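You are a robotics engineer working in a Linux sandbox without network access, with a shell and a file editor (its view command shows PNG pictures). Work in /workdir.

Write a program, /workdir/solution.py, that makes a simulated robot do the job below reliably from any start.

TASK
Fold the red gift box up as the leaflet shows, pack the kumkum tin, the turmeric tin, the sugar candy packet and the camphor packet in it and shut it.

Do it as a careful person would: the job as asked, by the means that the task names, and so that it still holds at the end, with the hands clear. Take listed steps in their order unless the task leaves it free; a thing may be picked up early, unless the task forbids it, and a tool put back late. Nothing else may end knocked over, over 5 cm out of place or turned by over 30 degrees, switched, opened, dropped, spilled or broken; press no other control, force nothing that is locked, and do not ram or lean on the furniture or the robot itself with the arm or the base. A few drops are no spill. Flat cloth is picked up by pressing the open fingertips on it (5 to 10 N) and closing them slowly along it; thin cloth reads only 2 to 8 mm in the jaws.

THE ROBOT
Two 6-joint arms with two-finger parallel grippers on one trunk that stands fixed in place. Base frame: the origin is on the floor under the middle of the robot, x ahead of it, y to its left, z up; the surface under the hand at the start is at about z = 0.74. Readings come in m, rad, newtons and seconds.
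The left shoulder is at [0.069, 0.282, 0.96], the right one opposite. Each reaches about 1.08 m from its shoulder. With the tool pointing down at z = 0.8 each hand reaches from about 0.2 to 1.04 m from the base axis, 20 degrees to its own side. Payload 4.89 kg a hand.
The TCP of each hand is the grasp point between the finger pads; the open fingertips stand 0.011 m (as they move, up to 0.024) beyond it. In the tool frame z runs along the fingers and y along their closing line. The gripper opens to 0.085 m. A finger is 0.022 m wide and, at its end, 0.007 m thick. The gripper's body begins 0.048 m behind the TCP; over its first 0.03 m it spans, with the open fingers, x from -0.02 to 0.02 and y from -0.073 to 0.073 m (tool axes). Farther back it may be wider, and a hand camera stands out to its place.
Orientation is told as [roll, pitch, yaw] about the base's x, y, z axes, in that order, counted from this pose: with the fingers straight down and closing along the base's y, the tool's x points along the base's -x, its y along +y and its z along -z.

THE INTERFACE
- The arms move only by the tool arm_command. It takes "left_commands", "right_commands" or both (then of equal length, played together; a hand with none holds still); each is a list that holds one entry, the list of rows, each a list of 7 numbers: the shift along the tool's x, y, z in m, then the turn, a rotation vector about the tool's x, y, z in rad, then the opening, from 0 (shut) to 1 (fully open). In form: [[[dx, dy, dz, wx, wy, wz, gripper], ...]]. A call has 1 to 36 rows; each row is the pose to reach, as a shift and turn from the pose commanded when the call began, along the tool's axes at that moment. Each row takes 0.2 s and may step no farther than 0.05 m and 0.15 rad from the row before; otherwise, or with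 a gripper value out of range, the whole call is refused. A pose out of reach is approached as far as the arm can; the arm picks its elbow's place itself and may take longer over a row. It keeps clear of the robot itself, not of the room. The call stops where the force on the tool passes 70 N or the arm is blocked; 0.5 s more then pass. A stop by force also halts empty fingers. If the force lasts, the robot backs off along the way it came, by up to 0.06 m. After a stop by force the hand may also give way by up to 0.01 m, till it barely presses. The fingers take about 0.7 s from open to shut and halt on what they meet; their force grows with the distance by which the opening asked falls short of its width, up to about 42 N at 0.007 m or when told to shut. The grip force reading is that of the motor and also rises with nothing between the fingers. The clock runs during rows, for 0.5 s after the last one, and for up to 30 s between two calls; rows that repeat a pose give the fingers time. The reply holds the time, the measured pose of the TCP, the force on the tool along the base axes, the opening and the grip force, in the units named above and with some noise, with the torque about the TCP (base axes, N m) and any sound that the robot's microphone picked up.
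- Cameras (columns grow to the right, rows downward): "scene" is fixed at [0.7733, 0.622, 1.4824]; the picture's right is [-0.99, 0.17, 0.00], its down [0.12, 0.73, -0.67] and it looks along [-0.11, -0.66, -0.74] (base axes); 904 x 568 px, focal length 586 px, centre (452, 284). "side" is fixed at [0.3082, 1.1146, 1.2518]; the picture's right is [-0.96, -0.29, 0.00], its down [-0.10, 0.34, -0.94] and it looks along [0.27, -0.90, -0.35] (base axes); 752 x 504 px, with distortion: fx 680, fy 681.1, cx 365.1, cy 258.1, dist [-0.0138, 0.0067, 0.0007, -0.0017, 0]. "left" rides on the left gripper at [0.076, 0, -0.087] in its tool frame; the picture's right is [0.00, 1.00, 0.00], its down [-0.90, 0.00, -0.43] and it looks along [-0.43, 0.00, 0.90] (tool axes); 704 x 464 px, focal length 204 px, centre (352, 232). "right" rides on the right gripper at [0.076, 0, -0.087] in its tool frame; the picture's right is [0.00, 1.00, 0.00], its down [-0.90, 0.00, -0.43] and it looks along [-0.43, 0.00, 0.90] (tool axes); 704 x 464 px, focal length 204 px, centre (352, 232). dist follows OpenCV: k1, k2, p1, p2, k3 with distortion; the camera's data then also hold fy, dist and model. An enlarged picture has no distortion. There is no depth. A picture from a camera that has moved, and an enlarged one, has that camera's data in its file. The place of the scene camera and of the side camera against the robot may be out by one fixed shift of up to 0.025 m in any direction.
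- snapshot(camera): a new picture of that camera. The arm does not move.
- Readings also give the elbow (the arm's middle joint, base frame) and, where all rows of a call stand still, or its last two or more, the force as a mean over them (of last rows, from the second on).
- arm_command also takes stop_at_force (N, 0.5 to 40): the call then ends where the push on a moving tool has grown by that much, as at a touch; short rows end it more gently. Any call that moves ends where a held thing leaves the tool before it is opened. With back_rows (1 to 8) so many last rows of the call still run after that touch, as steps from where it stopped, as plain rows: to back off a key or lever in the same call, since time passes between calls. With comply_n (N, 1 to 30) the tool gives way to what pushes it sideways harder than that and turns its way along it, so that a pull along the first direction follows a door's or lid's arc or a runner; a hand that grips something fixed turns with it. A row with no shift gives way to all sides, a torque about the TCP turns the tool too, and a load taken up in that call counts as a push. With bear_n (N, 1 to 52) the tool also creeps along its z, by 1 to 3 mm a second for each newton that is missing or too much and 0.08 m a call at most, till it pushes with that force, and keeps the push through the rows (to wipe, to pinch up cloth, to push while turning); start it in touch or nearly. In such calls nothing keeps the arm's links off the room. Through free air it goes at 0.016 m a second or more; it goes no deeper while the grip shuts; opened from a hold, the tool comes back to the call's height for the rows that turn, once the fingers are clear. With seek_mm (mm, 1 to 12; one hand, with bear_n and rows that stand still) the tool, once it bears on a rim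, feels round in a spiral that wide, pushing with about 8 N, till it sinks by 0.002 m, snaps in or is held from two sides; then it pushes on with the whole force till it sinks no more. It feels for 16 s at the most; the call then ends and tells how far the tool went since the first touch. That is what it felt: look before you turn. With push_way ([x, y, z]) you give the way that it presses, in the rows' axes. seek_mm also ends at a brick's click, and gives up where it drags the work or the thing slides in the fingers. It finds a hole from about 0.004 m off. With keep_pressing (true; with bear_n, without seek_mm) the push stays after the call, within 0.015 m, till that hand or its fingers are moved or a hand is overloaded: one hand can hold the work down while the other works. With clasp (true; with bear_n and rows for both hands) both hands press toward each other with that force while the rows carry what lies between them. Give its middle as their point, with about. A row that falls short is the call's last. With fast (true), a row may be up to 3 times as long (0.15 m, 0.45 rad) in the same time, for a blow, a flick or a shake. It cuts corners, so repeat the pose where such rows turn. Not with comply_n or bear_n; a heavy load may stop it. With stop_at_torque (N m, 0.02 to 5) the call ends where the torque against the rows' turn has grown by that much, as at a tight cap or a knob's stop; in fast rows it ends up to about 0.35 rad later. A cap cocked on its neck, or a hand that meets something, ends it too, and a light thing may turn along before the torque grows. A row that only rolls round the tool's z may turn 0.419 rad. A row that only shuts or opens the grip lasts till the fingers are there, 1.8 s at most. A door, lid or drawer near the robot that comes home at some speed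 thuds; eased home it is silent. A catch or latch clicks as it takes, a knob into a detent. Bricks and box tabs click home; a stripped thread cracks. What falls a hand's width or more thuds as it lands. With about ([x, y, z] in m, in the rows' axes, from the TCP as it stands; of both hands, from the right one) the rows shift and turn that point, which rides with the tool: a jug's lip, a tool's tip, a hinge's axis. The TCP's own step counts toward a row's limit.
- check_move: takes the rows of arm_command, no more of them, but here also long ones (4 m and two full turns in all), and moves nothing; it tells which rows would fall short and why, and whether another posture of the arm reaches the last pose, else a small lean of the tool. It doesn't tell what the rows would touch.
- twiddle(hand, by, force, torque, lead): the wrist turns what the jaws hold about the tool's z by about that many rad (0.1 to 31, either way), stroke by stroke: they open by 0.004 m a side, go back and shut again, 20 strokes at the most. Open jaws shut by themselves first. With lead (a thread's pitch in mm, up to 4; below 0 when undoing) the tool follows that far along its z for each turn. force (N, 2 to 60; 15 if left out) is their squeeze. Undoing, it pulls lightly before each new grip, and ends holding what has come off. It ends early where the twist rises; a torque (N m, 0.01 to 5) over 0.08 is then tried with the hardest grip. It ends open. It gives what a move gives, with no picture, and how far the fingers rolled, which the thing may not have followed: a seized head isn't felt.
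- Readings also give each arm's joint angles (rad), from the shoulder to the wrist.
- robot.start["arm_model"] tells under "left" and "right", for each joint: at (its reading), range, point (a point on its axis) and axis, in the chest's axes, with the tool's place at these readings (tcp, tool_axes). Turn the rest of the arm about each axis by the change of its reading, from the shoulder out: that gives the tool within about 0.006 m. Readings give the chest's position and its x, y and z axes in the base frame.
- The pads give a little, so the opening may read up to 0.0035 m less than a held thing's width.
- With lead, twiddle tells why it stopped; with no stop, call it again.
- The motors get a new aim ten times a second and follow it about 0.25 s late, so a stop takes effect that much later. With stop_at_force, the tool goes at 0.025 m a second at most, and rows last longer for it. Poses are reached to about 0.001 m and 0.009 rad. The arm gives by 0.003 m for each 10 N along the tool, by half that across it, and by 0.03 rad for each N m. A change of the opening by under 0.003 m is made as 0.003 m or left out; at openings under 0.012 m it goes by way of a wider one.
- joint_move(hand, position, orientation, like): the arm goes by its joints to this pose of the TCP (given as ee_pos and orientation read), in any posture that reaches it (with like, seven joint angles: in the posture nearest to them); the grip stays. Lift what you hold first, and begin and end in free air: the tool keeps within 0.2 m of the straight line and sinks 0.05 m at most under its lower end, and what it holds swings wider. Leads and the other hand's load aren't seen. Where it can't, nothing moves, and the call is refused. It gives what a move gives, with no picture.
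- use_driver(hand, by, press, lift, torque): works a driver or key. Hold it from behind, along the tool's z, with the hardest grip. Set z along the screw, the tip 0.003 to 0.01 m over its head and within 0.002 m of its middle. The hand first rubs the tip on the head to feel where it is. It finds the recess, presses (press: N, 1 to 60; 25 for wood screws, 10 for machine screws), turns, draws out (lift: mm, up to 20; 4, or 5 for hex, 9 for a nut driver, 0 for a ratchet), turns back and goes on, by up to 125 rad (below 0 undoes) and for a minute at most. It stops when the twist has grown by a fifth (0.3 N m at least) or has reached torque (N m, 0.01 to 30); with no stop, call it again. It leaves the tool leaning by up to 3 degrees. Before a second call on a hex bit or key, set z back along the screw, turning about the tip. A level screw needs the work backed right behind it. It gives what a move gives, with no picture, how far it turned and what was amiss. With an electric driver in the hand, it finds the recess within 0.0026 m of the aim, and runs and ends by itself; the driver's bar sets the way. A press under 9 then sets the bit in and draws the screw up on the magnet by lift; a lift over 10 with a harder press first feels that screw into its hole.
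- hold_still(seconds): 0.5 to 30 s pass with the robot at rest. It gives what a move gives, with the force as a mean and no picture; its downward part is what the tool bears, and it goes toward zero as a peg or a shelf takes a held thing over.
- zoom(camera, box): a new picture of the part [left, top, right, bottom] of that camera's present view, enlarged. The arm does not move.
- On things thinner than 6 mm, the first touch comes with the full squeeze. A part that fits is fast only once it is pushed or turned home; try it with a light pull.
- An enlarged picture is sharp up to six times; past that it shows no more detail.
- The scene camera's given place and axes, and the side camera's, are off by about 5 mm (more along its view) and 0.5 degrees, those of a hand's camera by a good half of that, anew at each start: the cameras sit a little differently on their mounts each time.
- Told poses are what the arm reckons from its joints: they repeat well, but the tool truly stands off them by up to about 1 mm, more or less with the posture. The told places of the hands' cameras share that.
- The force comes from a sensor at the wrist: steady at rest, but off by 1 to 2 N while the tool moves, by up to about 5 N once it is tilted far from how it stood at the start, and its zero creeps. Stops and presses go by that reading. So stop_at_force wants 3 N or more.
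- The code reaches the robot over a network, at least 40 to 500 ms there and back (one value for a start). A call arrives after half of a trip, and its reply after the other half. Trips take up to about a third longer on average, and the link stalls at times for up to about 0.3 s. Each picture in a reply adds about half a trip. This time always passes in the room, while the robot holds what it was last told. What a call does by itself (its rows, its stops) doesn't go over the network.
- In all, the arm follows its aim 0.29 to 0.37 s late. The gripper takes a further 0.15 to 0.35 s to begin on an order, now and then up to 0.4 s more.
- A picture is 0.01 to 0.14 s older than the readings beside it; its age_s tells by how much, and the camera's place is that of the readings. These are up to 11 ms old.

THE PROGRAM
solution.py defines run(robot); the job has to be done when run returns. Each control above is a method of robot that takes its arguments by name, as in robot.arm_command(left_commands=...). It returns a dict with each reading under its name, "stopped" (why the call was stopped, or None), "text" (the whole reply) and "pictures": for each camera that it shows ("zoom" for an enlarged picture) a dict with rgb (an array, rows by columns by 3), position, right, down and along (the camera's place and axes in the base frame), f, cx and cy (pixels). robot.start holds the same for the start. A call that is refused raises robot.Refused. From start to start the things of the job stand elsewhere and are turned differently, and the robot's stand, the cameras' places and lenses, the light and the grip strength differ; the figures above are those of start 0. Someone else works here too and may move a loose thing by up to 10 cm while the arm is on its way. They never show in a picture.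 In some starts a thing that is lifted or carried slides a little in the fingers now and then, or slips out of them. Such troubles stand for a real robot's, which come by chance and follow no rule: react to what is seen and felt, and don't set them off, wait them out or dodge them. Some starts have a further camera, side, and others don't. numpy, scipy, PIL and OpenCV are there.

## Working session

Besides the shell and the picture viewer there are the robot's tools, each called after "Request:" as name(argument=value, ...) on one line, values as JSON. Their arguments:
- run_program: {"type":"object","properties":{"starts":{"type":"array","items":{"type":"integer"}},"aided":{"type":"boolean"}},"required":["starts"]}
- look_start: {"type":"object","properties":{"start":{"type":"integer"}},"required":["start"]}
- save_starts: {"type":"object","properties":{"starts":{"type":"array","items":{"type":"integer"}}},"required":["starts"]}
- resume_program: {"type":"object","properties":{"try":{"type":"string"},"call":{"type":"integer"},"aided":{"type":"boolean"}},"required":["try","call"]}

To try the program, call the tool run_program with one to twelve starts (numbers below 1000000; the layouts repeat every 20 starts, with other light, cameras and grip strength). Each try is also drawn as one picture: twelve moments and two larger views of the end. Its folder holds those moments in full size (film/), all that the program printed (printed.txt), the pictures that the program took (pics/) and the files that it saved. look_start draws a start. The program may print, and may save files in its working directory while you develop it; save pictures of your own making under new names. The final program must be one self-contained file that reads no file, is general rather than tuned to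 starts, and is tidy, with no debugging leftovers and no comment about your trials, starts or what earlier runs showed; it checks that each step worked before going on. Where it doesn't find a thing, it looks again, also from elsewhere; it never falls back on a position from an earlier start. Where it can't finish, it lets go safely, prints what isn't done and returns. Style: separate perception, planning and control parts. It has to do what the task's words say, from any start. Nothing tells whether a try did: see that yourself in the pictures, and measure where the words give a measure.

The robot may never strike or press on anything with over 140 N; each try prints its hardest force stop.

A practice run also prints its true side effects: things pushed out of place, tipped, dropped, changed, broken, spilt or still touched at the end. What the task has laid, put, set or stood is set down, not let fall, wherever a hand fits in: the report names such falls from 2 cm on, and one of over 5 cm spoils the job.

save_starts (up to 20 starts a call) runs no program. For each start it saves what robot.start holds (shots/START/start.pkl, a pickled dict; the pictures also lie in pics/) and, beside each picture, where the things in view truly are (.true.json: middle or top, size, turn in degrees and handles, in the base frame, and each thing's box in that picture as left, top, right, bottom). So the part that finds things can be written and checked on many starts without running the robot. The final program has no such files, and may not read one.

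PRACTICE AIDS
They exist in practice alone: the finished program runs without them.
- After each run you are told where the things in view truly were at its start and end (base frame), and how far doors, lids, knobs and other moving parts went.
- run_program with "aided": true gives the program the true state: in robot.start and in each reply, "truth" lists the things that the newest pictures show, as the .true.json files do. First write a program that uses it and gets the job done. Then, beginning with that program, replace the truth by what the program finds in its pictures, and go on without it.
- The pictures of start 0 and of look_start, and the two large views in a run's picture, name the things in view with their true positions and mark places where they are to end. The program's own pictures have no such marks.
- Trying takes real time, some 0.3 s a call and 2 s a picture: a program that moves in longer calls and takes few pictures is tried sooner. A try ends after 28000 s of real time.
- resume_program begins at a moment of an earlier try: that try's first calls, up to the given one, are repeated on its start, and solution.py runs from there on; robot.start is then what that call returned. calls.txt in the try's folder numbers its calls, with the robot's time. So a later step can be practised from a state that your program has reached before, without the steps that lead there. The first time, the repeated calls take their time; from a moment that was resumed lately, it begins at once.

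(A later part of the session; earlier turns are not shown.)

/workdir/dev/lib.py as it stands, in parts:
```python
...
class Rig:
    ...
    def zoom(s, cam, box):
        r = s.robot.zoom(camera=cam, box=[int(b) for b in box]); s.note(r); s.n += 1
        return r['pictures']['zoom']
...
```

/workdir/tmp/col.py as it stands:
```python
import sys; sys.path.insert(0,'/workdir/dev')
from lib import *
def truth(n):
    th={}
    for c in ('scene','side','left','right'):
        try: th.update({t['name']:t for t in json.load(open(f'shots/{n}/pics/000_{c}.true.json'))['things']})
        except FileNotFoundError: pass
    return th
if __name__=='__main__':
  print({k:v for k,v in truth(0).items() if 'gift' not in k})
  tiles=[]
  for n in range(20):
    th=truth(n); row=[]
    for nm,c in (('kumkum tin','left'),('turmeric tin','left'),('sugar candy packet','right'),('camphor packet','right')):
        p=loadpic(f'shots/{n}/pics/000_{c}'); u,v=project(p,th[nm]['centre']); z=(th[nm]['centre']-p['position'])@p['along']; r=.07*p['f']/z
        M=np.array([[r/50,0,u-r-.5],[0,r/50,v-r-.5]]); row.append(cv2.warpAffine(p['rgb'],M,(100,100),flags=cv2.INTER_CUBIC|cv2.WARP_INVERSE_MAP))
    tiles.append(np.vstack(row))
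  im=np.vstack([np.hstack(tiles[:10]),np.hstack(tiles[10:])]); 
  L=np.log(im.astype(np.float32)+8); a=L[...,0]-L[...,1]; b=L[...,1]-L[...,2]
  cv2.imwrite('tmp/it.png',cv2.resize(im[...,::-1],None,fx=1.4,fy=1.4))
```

```bash
cd /workdir && sed -n '/== 8/,$p' runs/045_start7/log.txt | cut -c1-170 | sed -E 's/ F\[[ 0-9.-]{0,3}[0-9]\.[0-9]? +-?0\.[0-9 ]+-?[01]\.[0-9 ]\]//' | awk 'NR<=16 || NR>=36' | sed -E 's/ +/ /g' | head -150
```

```text
== 8 fold and lock the left side (call 166)
 [167] move 293s l:[-217. 16.3 10.2] e0.6 w43.7/0 
 [168] move 294s l:[-216.3 16.8 1.2] e3.3 F[ 0.2 -1.1 8.7] w43.9/1 
 [169] move 296s l:[-208.2 16.6 1.3] e3.3 F[-11.3 0.3 3.6] w43.7/0 
 [170] move 298s l:[-202. 16.1 31.9] e1.3 w43.7/1 li=10 lo=6 lt=10
 [171] move 299s l:[-204.5 -32.2 8.2] e0.9 F[ 0.6 -3. -1.4] w43.9/1 li=6 lo=9 lt=7
 [172] move 307s l:[-98.7 -3.9 93.9] e0.5 w52.3/0 b=89 lfe=89 li=3 lo=88 lt=4
 [173] move 310s l:[-70.2 -3.8 19.5] e1.1 F[0.3 0.7 3.7] w24.7/2 li=58 lbe=90 lo=90 lt=99
 [174] move 313s l:[-86.9 -3.5 20.7] e3.6 F[ 6.4 -0.4 4.7] w18.5/17 red(531,0,741,-90,0) li=85 lo=89 lt=82
 [175] wait 315s l:[-87.2 -3.5 20.7] e3.3 F[ 3.9 -0.7 5. ] w17.5/15 li=88 lt=80
 [176] wait 316s l:[-87.3 -3.4 20.8] e3.3 F[ 3. -0.8 5.2] w17.3/13 li=91 lt=78
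 [177] wait 318s l:[-87.5 -3.4 20.8] e3.1 F[ 2.5 -0.8 5.4] w16.8/13 li=92 lt=77
 [178] wait 320s l:[-90.8 -3.3 20.7] e2.0 F[ 1.1 -0.9 6.2] w9.6/15 li=110 lo=90 lt=70
 [179] move 323s l:[-88. -4.4 64.1] e1.0 w0.0/17 li=102 lt=77
 SOUND 180 heard: click, click
 [180] move 325s l:[-86.3 -3.7 58.9] e8.1 F[-0.2 -3.9 18.4] w0.0/17 li=87 lt=94
 SOUND 200 heard: click, click
 [200] move 371s r:[86.4 -4.1 58.5] e7.7 F[-0.9 -2.5 19.7] w0.0/15 rt=94 ri=86
 [201] move 372s r:[88.9 -4.1 89.5] e1.2 w0.0/16 rt=93
 [202] move 374s r:[198.5 -45.1 170.4] e1.6 w0.0/16 
 [203] box r 0.91 err [0.2 0.4] 0.4 ro=89(90) f=95(89) b=87(89) lid=3(0)
== 10 pack the sugar candy packet (call 203)
 [204] move 378s l:[-199.8 -45. 170.1] e0.3 w0.0/17 
 [205] move 379s l:[-199.6 -44.9 170. ] e0.4 w0.0/17 r:[199.6 -44.8 170.1] e0.5 F[-0.5 0.5 -0.2] w0.0/16 
 [207] box lr 0.91 err [ 0.5 -0.3] 0.3 f=95(89) b=88(89) lid=2(0)
 [208] move 382s r:[469.1 -88.8 104.7] e1.3 w64.1/0 
 [210] item 1.00 sug err [ 1. -1.1] 0
 [211] move 383s r:[468.8 -88.9 39. ] e0.6 w64.1/0 
 [212] move 385s r:[469.1 -88.7 10.5] e0.9 w64.1/0 
 [213] move 388s r:[469.1 -88.7 10. ] e1.2 w48.0/16 sug(444,-469,753,142,0) 
 [214] move 389s r:[469. -89.1 45.5] e0.6 w48.0/16 sug(444,-469,788,142,0) 
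 [215] move 393s r:[26.1 -0.9 43.3] e1.3 w48.0/16 sug(529,-26,786,-180,0) 
 [216] move 395s r:[26.9 -0.3 12.3] e1.9 w48.0/17 sug(529,-27,755,-180,0) 
 [217] move 397s r:[26.7 -0.7 12.1] e1.5 w52.3/0 
 [218] move 399s r:[ 26.6 -20.1 96.5] e1.9 w52.3/0 
 [219] move 401s l:[-199.7 -45. 170.1] e0.3 w0.0/16 r:[200.5 -44. 168.8] e1.6 F[ 0.5 -0. -0. ] w0.0/16 
 [221] box lr 0.92 err [ 0.5 -0.2] 0.3 f=95(89) b=88(89) lid=2(0)
 [223] item 0.63 sug err [-0.1 -0.2] 0
 [224] move 405s l:[-87.8 -17.8 99.6] e0.9 w49.7/0 
 [225] move 406s r:[199.9 -44.8 170.5] e0.5 w0.0/16 
 [226] box r 0.95 err [-0.2 0.1] 0.4 f=94(89) b=88(89) lid=1(0)
 [227] move 408s l:[-87.2 -18.4 68.5] e0.7 w49.7/0 
 [228] move 409s l:[-87. -17.3 60.2] e7.7 F[ 0.7 -2.3 20.5] w52.1/4 red(532,0,742,-90,0) 
 [229] move 412s r:[-5.4 -8.3 34. ] e0.3 w0.0/16 
 [230] move 415s r:[28. -4.1 11.5] e1.3 w0.0/15 red(532,0,741,-90,0) sug(530,-55,755,-178,0) 
 [231] move 416s r:[ 17.5 -22. 91.1] e1.3 w0.0/16 
 [233] move 421s l:[-200.1 -45.1 170.2] e0.3 w0.0/18 
 [234] move 423s l:[-200.1 -45.3 170.2] e0.4 w0.0/18 r:[200.1 -44.9 170. ] e0.1 F[-0.1 0.2 0. ] w0.0/16 
 [236] box lr 0.92 err [ 0.5 -0. ] 0.2 f=94(90) b=88(89) lid=2(0)
 [238] item 0.70 sug err [-0.3 -0.5] -0
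== 11 pack the camphor packet (call 238)
 [239] move 425s l:[-200.2 -44.6 170.3] e0.5 w0.0/17 r:[200.1 -44.6 169.7] e0.5 F[-0.3 0.4 -0.3] w0.0/16 
 [241] box lr 0.93 err [ 0.6 -0.2] 0.3 f=94(90) b=88(89) lid=2(0)
 [242] move 429s r:[470.3 140.3 104.8] e1.5 w53.5/0 
 [244] item 0.99 cam err [-0.5 -1. ] 1
 [245] move 430s r:[471.2 139. 39.1] e0.2 w53.5/0 
 [246] move 432s r:[471.4 139.3 11.4] e0.4 w53.5/0 
 [247] move 435s r:[470.9 138.8 11.5] e0.7 w37.7/12 cam(674,-470,751,101,0) 
 [248] move 436s r:[470.9 138.6 46.3] e0.8 w37.7/12 cam(673,-470,786,101,0) 
 [249] move 442s r:[-31.3 -2.8 43.8] e0.9 w37.7/12 cam(529,31,784,-180,0) 
 [250] move 444s r:[-31.1 -3. 14.4] e0.0 w37.7/12 sug(530,-55,755,-179,0) cam(529,31,754,-180,0) STOP stopped in row 1 (right hand): the force on t
 [251] move 446s r:[-31. -3. 14.7] e0.3 w42.0/0 
 [252] move 447s r:[-31. -22.6 99.1] e0.5 F[ 0.1 1. -0.2] w42.0/0 
 [253] move 450s l:[-200.4 -45.1 170.1] e0.4 w0.0/17 r:[200.1 -45.4 170.3] e0.5 F[ 0.4 0.1 -0.3] w0.0/17 
 [255] box lr 0.93 err [ 0.3 -0.1] 0.3 f=92(90) b=88(89) lid=2(0)
 [257] item 0.46 cam err [-1.2 0.2] 1
 [258] move 454s r:[ 87.3 -17.7 100.2] e0.5 w50.4/0 
 [259] move 455s l:[-200.3 -45.2 170.1] e0.4 w0.0/17 
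 [260] box l 0.94 err [ 0.7 -0.3] 0.4 f=92(90) b=87(89) lid=2(0)
 [261] move 456s r:[ 87.5 -18.2 68.8] e0.5 w50.4/0 
 [262] move 459s r:[ 86.5 -15.9 61.8] e9.5 F[-0.1 0.8 22.1] w43.9/8 sug(529,-55,755,-179,0) cam(528,31,754,-180,0) 
 [263] move 462s l:[-3.8 -8.5 33.9] e0.7 F[-0.6 -1.4 -0.1] w0.0/17 
 [264] move 465s l:[-36.6 -3.5 12.2] e1.0 F[ 0.4 -1.7 -0.7] w0.0/17 cam(529,59,754,180,0) 
 [265] move 466s l:[-26.8 -21.7 92. ] e0.7 F[ 0.1 -1.2 -0.8] w0.0/17 
 [267] move 471s r:[200.1 -44.8 169.9] e0.2 w0.0/17 
 [268] move 473s l:[-199.8 -45. 169.7] e0.4 w0.0/17 r:[199.9 -44.8 169.9] e0.2 F[-0.4 0.1 -0.1] w0.0/16 
 [270] box lr 0.90 err [ 0. -0.8] 0.1 f=91(90) b=88(89) lid=2(0)
 [272] item 0.45 cam None
== 12 pack the turmeric tin (call 272)
 [273] move 475s l:[-199.9 -44.8 170.9] e0.9 w0.0/17 r:[199.9 -45.3 170.1] e0.3 F[-0.4 0.4 -0. ] w0.0/16 
 [275] box lr 0.89 err [ 0.1 -0.5] 0.1 f=90(90) b=88(89) lid=2(0)
 [276] move 478s l:[-362. 127.5 109. ] e1.1 w59.3/0 
 [278] item 0.58 tur err [-0.2 -0.7] 0
 [279] move 479s l:[-358.7 127.3 42.8] e0.5 w59.3/0 
 [280] move 481s l:[-358.9 127.6 14.9] e0.5 w59.3/0 
 [281] move 484s l:[-359.1 127. 14.9] e0.2 w42.7/12 tur(658,359,752,105,0) 
 [282] move 485s l:[-359.2 127.1 49.5] e0.5 w42.7/12 tur(658,359,787,105,0) 
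 [283] move 489s l:[-4.3 27.6 47.6] e1.0 w42.7/12 tur(559,4,785,117,0) 
 [284] move 492s l:[-4.1 28. 17.4] e0.0 w42.7/12 tur(560,4,755,117,0) STOP stopped in row 1 (left hand): the force on the too
 [285] move 493s l:[-4.4 27.5 17.9] e0.7 w46.8/0 sug(529,-58,755,179,0) cam(528,61,754,-178,0) 
 [286] move 495s l:[ -4.7 7.5 102.2] e0.7 w46.8/0 
 [287] move 497s l:[-200.1 -45.6 170.3] e0.7 w0.0/17 r:[199.8 -44.8 170.2] e0.3 F[-0.3 0.8 -0.1] w0.0/16 
 [289] box lr 0.90 err [ 0.2 -0.5] 0.1 f=90(90) b=88(89) lid=1(0)
 [291] item 0.50 tur err [-0.2 -0. ] 0
== 13 pack the kumkum tin (call 291)
 [292] move 499s l:[-200.5 -44.5 170.2] e0.7 w0.0/17 r:[200.1 -44.5 170.1] e0.5 F[-0.3 1. -0.1] w0.0/16 
 [294] box lr 0.90 err [ 0.3 -0.6] 0.1 f=90(90) b=88(89) lid=2(0)
 [295] move 501s l:[-340. 5. 109.8] e0.6 w58.3/0 
 [297] item 0.30 kum err [-0.5 0. ] 0
 [298] move 503s l:[-339.3 4.8 43.8] e0.9 w58.3/0 
 [299] move 505s l:[-339.4 4.7 15.1] e0.3 w58.3/0 
 [300] move 507s l:[-339.3 5.3 15. ] e0.8 w42.5/13 kum(536,339,753,118,0) 
 [301] move 509s l:[-339.3 4.6 49.9] e0.2 w42.5/13 kum(535,339,788,118,0) 
 [302] move 512s l:[ -4.9 -22.7 47.9] e0.7 w42.5/12 kum(508,5,786,132,0) 
 [303] move 514s l:[ -4.9 -22.7 16.6] e0.7 w42.0/12 kum(508,5,755,132,0) 
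 [304] move 516s l:[ -5.1 -22.9 16.3] e1.0 w47.3/0 cam(528,62,754,-178,0) 
 [305] move 518s l:[ -4.7 -42.3 101.2] e0.8 w47.3/0 
 [306] move 520s l:[-199.5 -45.6 169.5] e0.9 w0.0/17 r:[199.7 -45.2 169.9] e0.3 F[-0.3 0.4 -0.5] w0.0/17 
 [308] box lr 0.91 err [ 0.3 -0.4] 0.1 f=90(90) b=88(89) lid=1(0)
 [310] item 0.19 kum err [ 0.6 -1.3] 0
== 14 fold the left wing (call 310)
 [311] move 524s r:[87.1 -9.1 99.2] e1.3 w69.6/0 lid=-1
 [312] move 525s l:[-200.4 -45. 170.5] e0.6 w0.0/16 
 [313] box l 0.92 err [ 0.7 -1.2] 0.5 f=90(90) b=87(89) lid=2(-1)
 [314] move 527s r:[87.5 -9.3 68.5] e1.5 w69.6/0 rw=-1
 [315] move 529s r:[86.8 -7.2 59.7] e7.2 F[ 0.7 -3.5 17.1] w72.5/5 rw=-4 lid=-2
 [316] move 532s l:[-112.6 83.6 101.6] e0.8 w0.0/17 kum(508,5,755,133,0) 
 [317] move 535s l:[-52.7 32.9 102. ] e0.5 F[-0.1 -2. -0.5] w0.0/17 red(528,1,742,-87,0) sug(528,-58,755,-179,0) cam(522,62,754,-175,0) kum(505,4,755,135,0) tur(556,6,
 [318] wait 538s l:[-52.7 33.1 102. ] e0.3 F[ 0.2 -1.9 -0.8] w0.0/18 red(529,1,742,-87,0) sug(529,-58,755,-179,0) 
 [319] move 540s l:[-150.6 24.7 101.5] e0.9 w0.0/17 red(529,1,741,-87,0) lw=90
 [320] move 542s l:[-199.9 -44.6 279.8] e0.5 F[-1.3 -1.3 -0.1] w0.0/17 sug(529,-57,755,-179,0) lid=-1
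 [321] box l 0.63 err [ 1.1 10. ] -0.0 lw=156(90) f=89(90) b=90(89) lid=3(-1)
SETBACK the left wing stands at 156 degrees
```

```bash
cd /workdir && ls runs/045_start0/film runs/045_start9/pics | head -40; ls runs/045_start19/pics | tail -6;  ls runs/045_start7/pics | tail -4; ls runs/045_start4/pics | head -12; grep -A22 -e '^--- 112 ' runs/045_start0/texts.txt | grep -E "right_(joint|elbow|ee)"; grep -A22 -e '^--- 111 ' runs/045_start0/texts.txt | grep -E "right_(joint|elbow|ee)"; grep -A22 -e '^--- 114 ' runs/044_start7/texts.txt | grep -E "right_(joint|elbow|ee)"; grep -A22 -e '^--- 115 ' runs/044_start7/texts.txt | grep -E "right_(joint|elbow|ee)"; grep -A22 -e '^--- 65 ' runs/045_start12/texts.txt | cut -c1-150
```

```text
runs/045_start0/film:
00_0s.png
01_22s.png
02_34s.png
03_53s.png
04_74s.png
05_93s.png
06_111s.png
07_128s.png
08_153s.png
09_180s.png
10_204s.png
11_234s.png

runs/045_start9/pics:
000_left.json
000_left.png
000_right.json
000_right.png
000_scene.json
000_scene.png
000_side.json
000_side.png
002_left.json
002_left.png
003_right.json
003_right.png
006_left.json
006_left.png
007_right.json
007_right.png
010_left.json
010_left.png
011_zoom.json
011_zoom.png
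023_right.json
023_right.png
024_zoom.json
024_zoom.png
027_left.json
253_right.json
253_right.png
254_zoom.json
254_zoom.png
255_zoom.json
255_zoom.png
357_left.json
357_left.png
366_left.json
366_left.png
000_left.json
000_left.png
000_right.json
000_right.png
000_scene.json
000_scene.png
000_side.json
000_side.png
002_left.json
002_left.png
003_right.json
003_right.png
right_ee_pos: [0.5432, -0.2102, 0.8051]
right_joint angles: [-0.253, 0.501, 0.0, 2.185, 2.313, 0.667, -0.457]
right_elbow: [0.2601, -0.464, 1.3329]
right_ee_pos: [0.4886, -0.1961, 0.7825]
right_joint angles: [-0.25, 0.501, 0.0, 2.318, 2.41, 0.677, -0.504]
right_elbow: [0.2601, -0.464, 1.3329]
right_ee_pos: [0.505, -0.1929, 0.7836]
right_joint angles: [-0.232, 0.522, 0.0, 2.265, 2.386, 0.67, -0.497]
right_elbow: [0.2679, -0.4621, 1.3281]
right_ee_pos: [0.6492, -0.1356, 0.7702]
right_joint angles: [-0.082, 0.77, 0.0, 1.878, 2.529, 0.614, -0.145]
right_elbow: [0.3551, -0.4369, 1.2649]
--- 65 arm_command
time_s: 118.2
left_ee_pos: [0.629, 0.0185, 0.7658]
left_orientation: [-0.58, 0.187, -0.077]
left_force: [-4.3, 2.3, 4.7]
left_ft_torque: [-0.14, -0.26, 0.17]
left_grip_width: 0.0
left_gripper_force: 33.1
left_joint angles: [0.215, 0.773, 0.0, 1.63, 2.309, 0.972, 0.166]
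left_elbow: [0.3489, 0.35, 1.2642]
right_ee_pos: [0.5748, -0.023, 0.7891]
right_orientation: [0.185, -0.421, -0.059]
right_force: [-2.3, -1.9, 3.7]
right_ft_torque: [0.25, -0.26, 0.09]
right_grip_width: 0.0
right_gripper_force: 31.8
right_joint angles: [0.466, 0.628, 0.0, 2.002, 3.086, 1.613, 0.475]
right_elbow: [0.2799, -0.3019, 1.304]
right joints allow a turn about the tool's z of: [2.443, -3.491]
chest position: [-0.0001, -0.0002, 0.9601]
chest axes: [[1.0, 0.0, 0.0002], [0.0, 1.0, 0.0], [-0.0002, 0.0, 1.0]]
stops so far: 1, the hardest at 70 N
stopped in row 5 (left hand): the force on the tool passed its limit at 70 N (the readings are from after the stop); the commanded pose is now the mea
```

View /workdir/runs/045_start0/film.png

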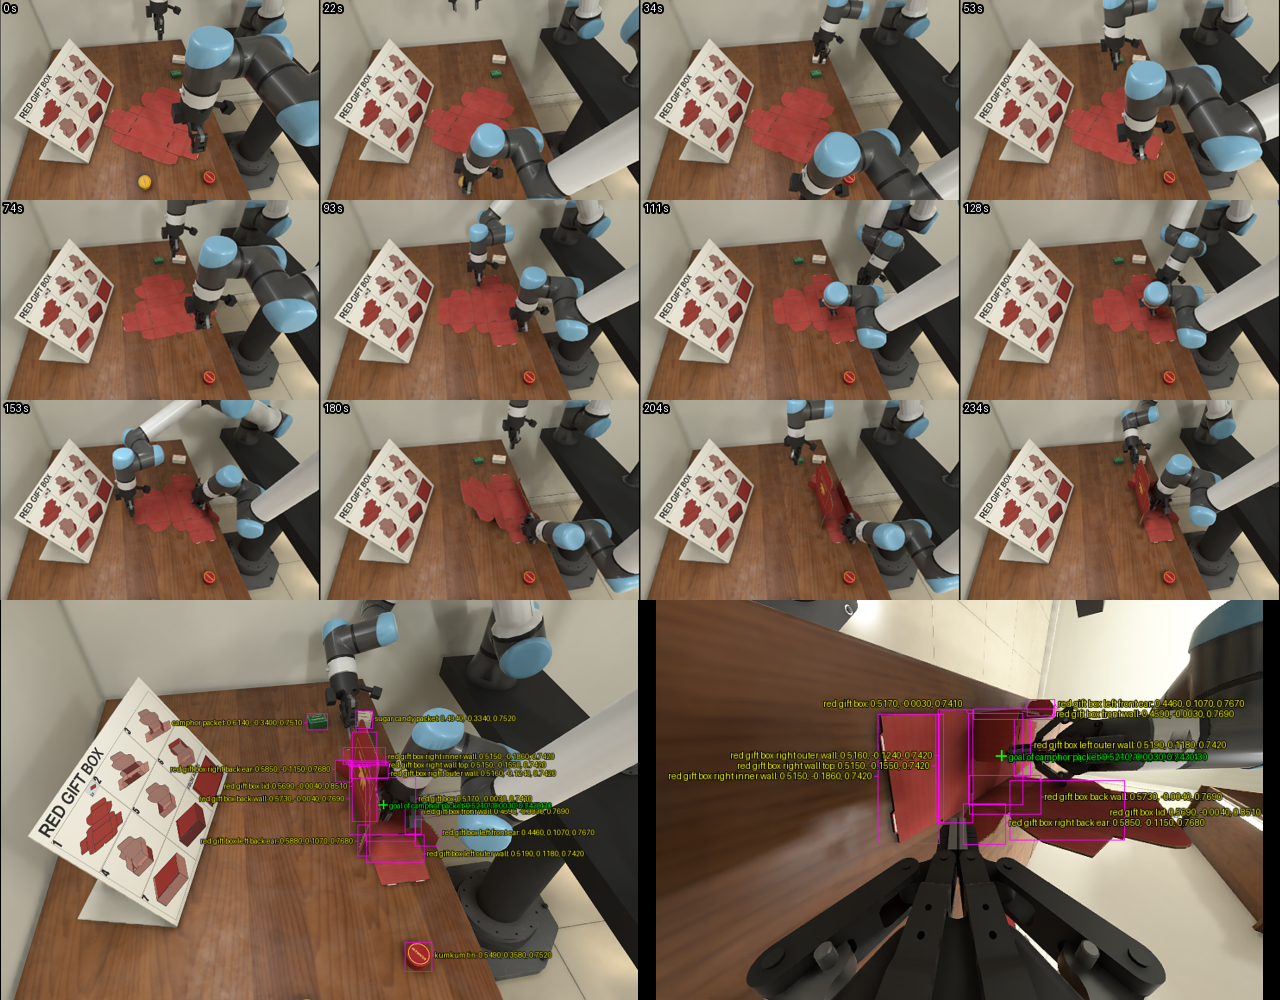

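```bash
cd /workdir && cat tmp/t1.py | head -14; python3 - <<'E'
import cv2,numpy as np
def L(p,w=704): 
    im=cv2.imread(p); return cv2.resize(im,(w,int(w*464/704)))
a=np.hstack([L('runs/045_start4/pics/002_left.png',600),L('runs/045_start4/pics/003_right.png',600)])
b=np.hstack([L('runs/045_start9/pics/023_right.png',600),L('runs/045_start9/pics/024_zoom.png',600)])
c=np.hstack([L('runs/045_start19/pics/254_zoom.png',600),L('runs/045_start19/pics/255_zoom.png',600)])
cv2.imwrite('tmp/a.png',np.vstack([a,b,c]))
E
tail -7 runs/045_start19/log.txt | cut -c1-150
```

```text
import sys,time; sys.path.insert(0,'/workdir/tmp')
from col import truth, loadpic
exec(open('dev/core.py').read()+open('dev/see.py').read())
np.set_printoptions(precision=2,suppress=True,linewidth=200)
def overlay(v,rgb,faces,st,k=2):
    im=cv2.resize(rgb[...,::-1],None,fx=k,fy=k,interpolation=cv2.INTER_CUBIC)
    for f in faces(st,v.place).values(): cv2.polylines(im,[np.int32((v.project(f,st)*k+(k-1)/2)*16)],True,(255,255,0),1,cv2.LINE_AA,4)
    return im
if __name__=='__main__':
  tl=[]
  for n in range(20):
    th=truth(n); P={c:loadpic(f'shots/{n}/pics/000_{c}') for c in HANDS}; t=time.time(); V=[View(c,P[c]) for c in HANDS]
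    sc,g=search(top_view(V,{},'red',3),box_faces,range(0,360,5),20); t1=time.time()-t
    sp={'x':20,'y':20,'yaw':5,**{(h,p):s for h in HANDS for p,s in zip(MOUNT,(2.5,)*3+(.3,)*3)}}
  [206] move 454s r:[25.6 -2.3 12.7] e0.5 F[0.  0.4 0.2] w48.0/26 sug(520,-28,755,0,0) 
  [207] move 456s r:[25.6 -3.  12. ] e1.2 F[-0.   0.5  0.4] w52.0/0 
  [208] move 458s r:[ 26.5 -22.3  97.6] e0.8 F[-0.1  0.5 -1.1] w52.0/0 
  [209] move 461s l:[-200.4  -45.1  170.6] e0.7 F[-0.2 -0.4 -0.5] w0.0/32 r:[200.4 -45.5 170.1] e0.7 F[ 0.1 -0.2  0.3] w0.0/35 
  [211] box lr 0.83 err [-2.5 -0.2] 0.2 f=90(89) b=88(90) lid=1(0)
  [213] item 0.38 sug None
SETBACK the sugar candy packet isn't in the box
```

View /workdir/tmp/a.png

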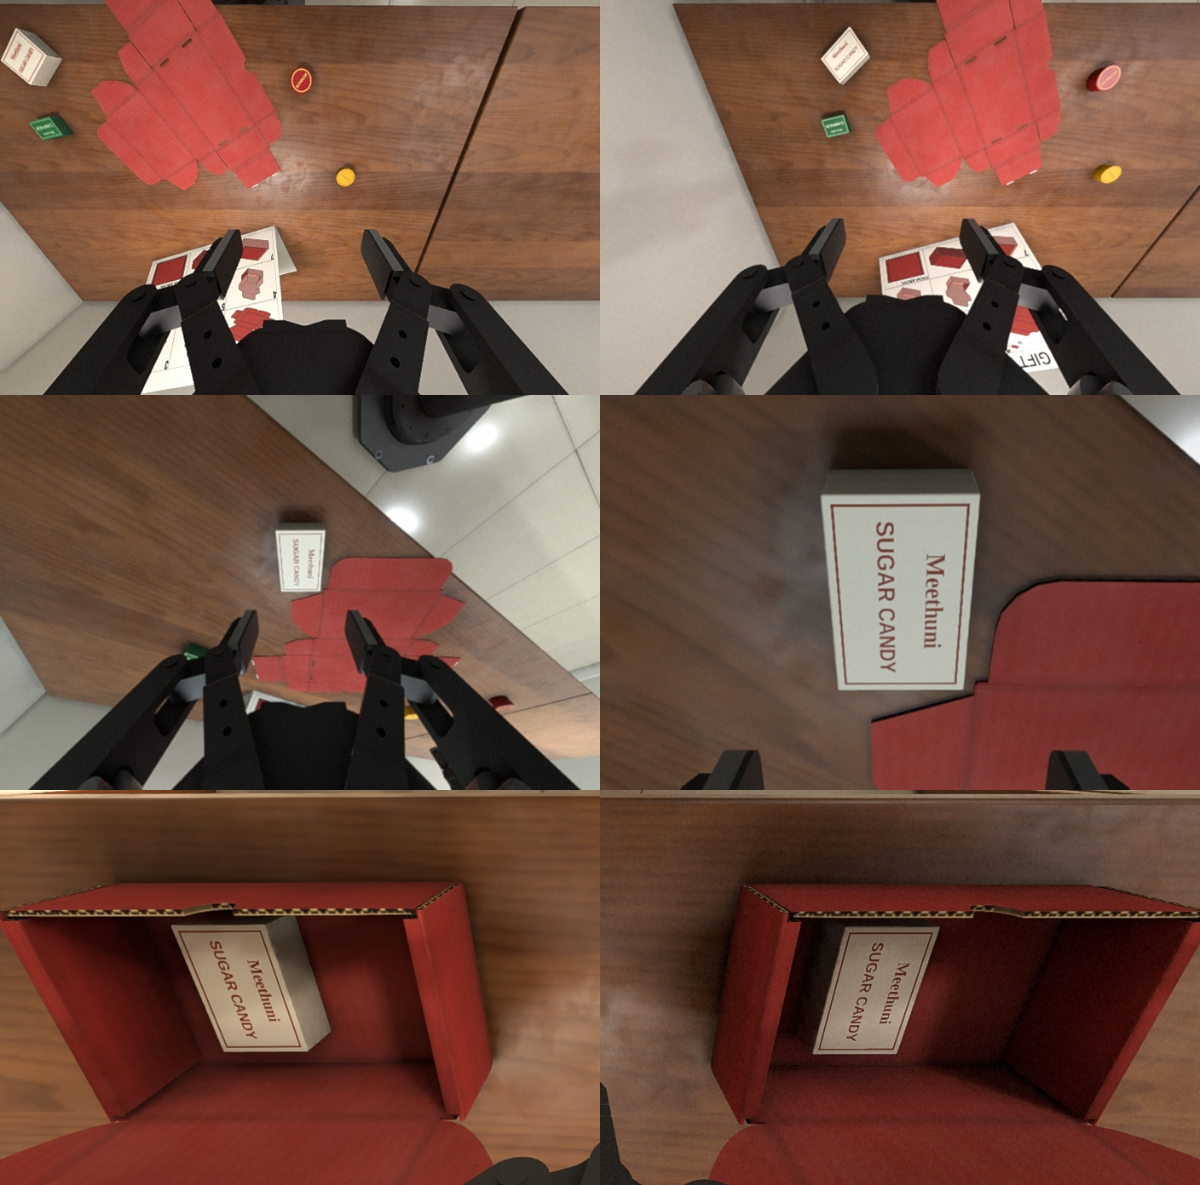

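```bash
cd /workdir && python3 - <<'E'
import cv2,numpy as np,glob
def L(p,w=704): 
    im=cv2.imread(p); return cv2.resize(im,(w,int(w*464/704)))
f=sorted(glob.glob('runs/045_start7/pics/*zoom.png')); print(f[-12:])
a=np.hstack([L('runs/045_start7/pics/357_left.png',600),L('runs/045_start7/pics/366_left.png',600)])
b=np.hstack([L(f[-2],600),L(f[-1],600)])
cv2.imwrite('tmp/a.png',np.vstack([a,b]))
E
grep -E "^  \[31[4-9]\]" runs/045_start7/log.txt | cut -c1-330; cat dev/p2.py | cut -c1-220 | head -30; cat runs/039_start19/printed.txt | cut -c1-220 | head -14
```

```text
['runs/045_start7/pics/278_zoom.png', 'runs/045_start7/pics/285_zoom.png', 'runs/045_start7/pics/297_zoom.png', 'runs/045_start7/pics/298_zoom.png', 'runs/045_start7/pics/313_zoom.png', 'runs/045_start7/pics/314_zoom.png', 'runs/045_start7/pics/321_zoom.png', 'runs/045_start7/pics/333_zoom.png', 'runs/045_start7/pics/334_zoom.png', 'runs/045_start7/pics/340_zoom.png', 'runs/045_start7/pics/353_zoom.png', 'runs/045_start7/pics/354_zoom.png']
  [314] move 527s r:[87.5 -9.3 68.5] e1.5 F[0.2 0.7 0. ] w69.6/0 rw=-1
  [315] move 529s r:[86.8 -7.2 59.7] e7.2 F[ 0.7 -3.5 17.1] w72.5/5 rw=-4 lid=-2
  [316] move 532s l:[-112.6   83.6  101.6] e0.8 F[-0.  -0.9  0.4] w0.0/17 kum(508,5,755,133,0) 
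  [317] move 535s l:[-52.7  32.9 102. ] e0.5 F[-0.1 -2.  -0.5] w0.0/17 red(528,1,742,-87,0) sug(528,-58,755,-179,0) cam(522,62,754,-175,0) kum(505,4,755,135,0) tur(556,6,755,119,0) rw=-2 lw=161 lt=93
  [318] wait 538s l:[-52.7  33.1 102. ] e0.3 F[ 0.2 -1.9 -0.8] w0.0/18 red(529,1,742,-87,0) sug(529,-58,755,-179,0) 
  [319] move 540s l:[-150.6   24.7  101.5] e0.9 F[ 0.6 -0.4  0.4] w0.0/17 red(529,1,741,-87,0) lw=90
HOLD_TOP = Key(-87, -18, 61, -180, -22, 0, 50, -11)
def wing(be, y0=56.3, z=102):
    psi = np.interp(be, [50, 140], [0, 20]); r = np.interp(be, [0, 80, 120], [30, 30, 35])
    m = 1.5 + 11 * abs(cos(be - psi)) + 4 * abs(sin(be - psi)) + np.interp(be, [0, 20], [2.5, 0])
    return Key(82 + r * cos(be) + m * sin(be), y0 - r * sin(be) + m * cos(be), z, -90 - psi, 55 * cos(psi), -55 * sin(psi))
def do_wing(A, b, h, top=165):
    A.move({h: b.keys(wing(0).moved(y=12))})
    for lo, hi in ((0, 20), (35, 65), (80, 110), (125, 140), (155, 155), (top, top)):
        A.move({h: b.keys(*[wing(be) for be in range(lo, hi + 1, 15 if lo else 10)], wing(hi))}, step=15); say(A, f'w{hi}', *HANDS)
    A.wait(2); say(A, 'held', h)
    A.move({h: b.keys(*[wing(be) for be in (140, 115, 90)], wing(90).but(x=150))}); say(A, 'off', h)
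STOP 122 stopped in row 3 (right hand): the held thing left the tool; the commanded pose is now the measured one
[124] 291s hold l:[-86.7  -7.6  60.4] e7.4/0.6 F[-1.2 -2.1 18.2] w72 box([0.524, -0.017, 0.741], -87.0, 0) rt=93 ro=90 ri=86 lw=92 rw=-1 lt=94 lo=90 li=86 f=90 lid=-1 b=89
[125] 295s wing l:[-88.4  -6.2  59.8] e6.8/0.6 F[-3.2 -2.2 17.7] w72 r:[ 50.9  35.2 102.5] e0.9/0.2 F[-0.2 -3.1 -0.9] w0 box([0.523, -0.018, 0.744], -87.0, 2) rw=157 lid=-3
[127] 301s off r:[129.5  99.8 189.7] e0.6/0.2 F[-1.9  0.5  0.4] w0 box([0.524, -0.018, 0.742], -87.0, 0) rw=88 lid=-1
[128] 303s behind r:[-10.8  83.2 200.4] e0.4/0.3 F[-0.9  0.8  1.2] w0 
[129] 306s A30 l:[-87.6  -7.2  60.1] e7.2/0.6 F[-0.4 -1.4 17.8] w72 r:[-10.9 -73.7 130.9] e0.6/0.2 F[-0.8  1.6  2. ] w0 box([0.524, -0.018, 0.741], -87.0, 0) lid=59 b=91 tuck=3
[130] 308s A0 l:[-87.6  -7.2  60.1] e7.2/0.6 F[-0.7 -1.6 17.9] w72 r:[-11.  -86.1  61.4] e0.4/0.2 F[-0.7  1.2  2.1] w0 lid=87
[131] 310s p1.5 s20 r:[-11.  -83.9  53.5] e3.2/0.2 F[ 1.5 -3.3  8.1] w0 tuck=17
[132] 311s p3 s40 r:[-11.1 -80.9  46.4] e3.5/0.4 F[-0.2 -5.9  7.3] w0 box([0.525, -0.018, 0.741], -87.0, 0) f=91 tuck=34
[133] 313s p5 s55 r:[-11.2 -78.   44. ] e4.1/0.4 F[ 1.1 -8.1  6.1] w0 box([0.527, -0.017, 0.741], -86.0, 0) tuck=43
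[134] 314s p10 s67 r:[-13.  -74.2  48.5] e2.8/0.4 F[ 0.2 -7.2  2.6] w0 box([0.531, -0.017, 0.741], -85.0, 0) tuck=40
[135] 316s p16 s71 r:[-12.5 -67.1  58.2] e0.3/0.1 F[-0.5 -0.9 -0.1] w0 tuck=22
[136] 318s p22 s72 r:[-12.7 -62.8  68.7] e0.2/0.4 F[-0.2 -1.1 -0.3] w0 lid=84
[137] 319s p27 s73 r:[-12.7 -58.7  77.5] e0.6/0.1 F[-0.8 -0.8 -0.2] w0 lid=81
```

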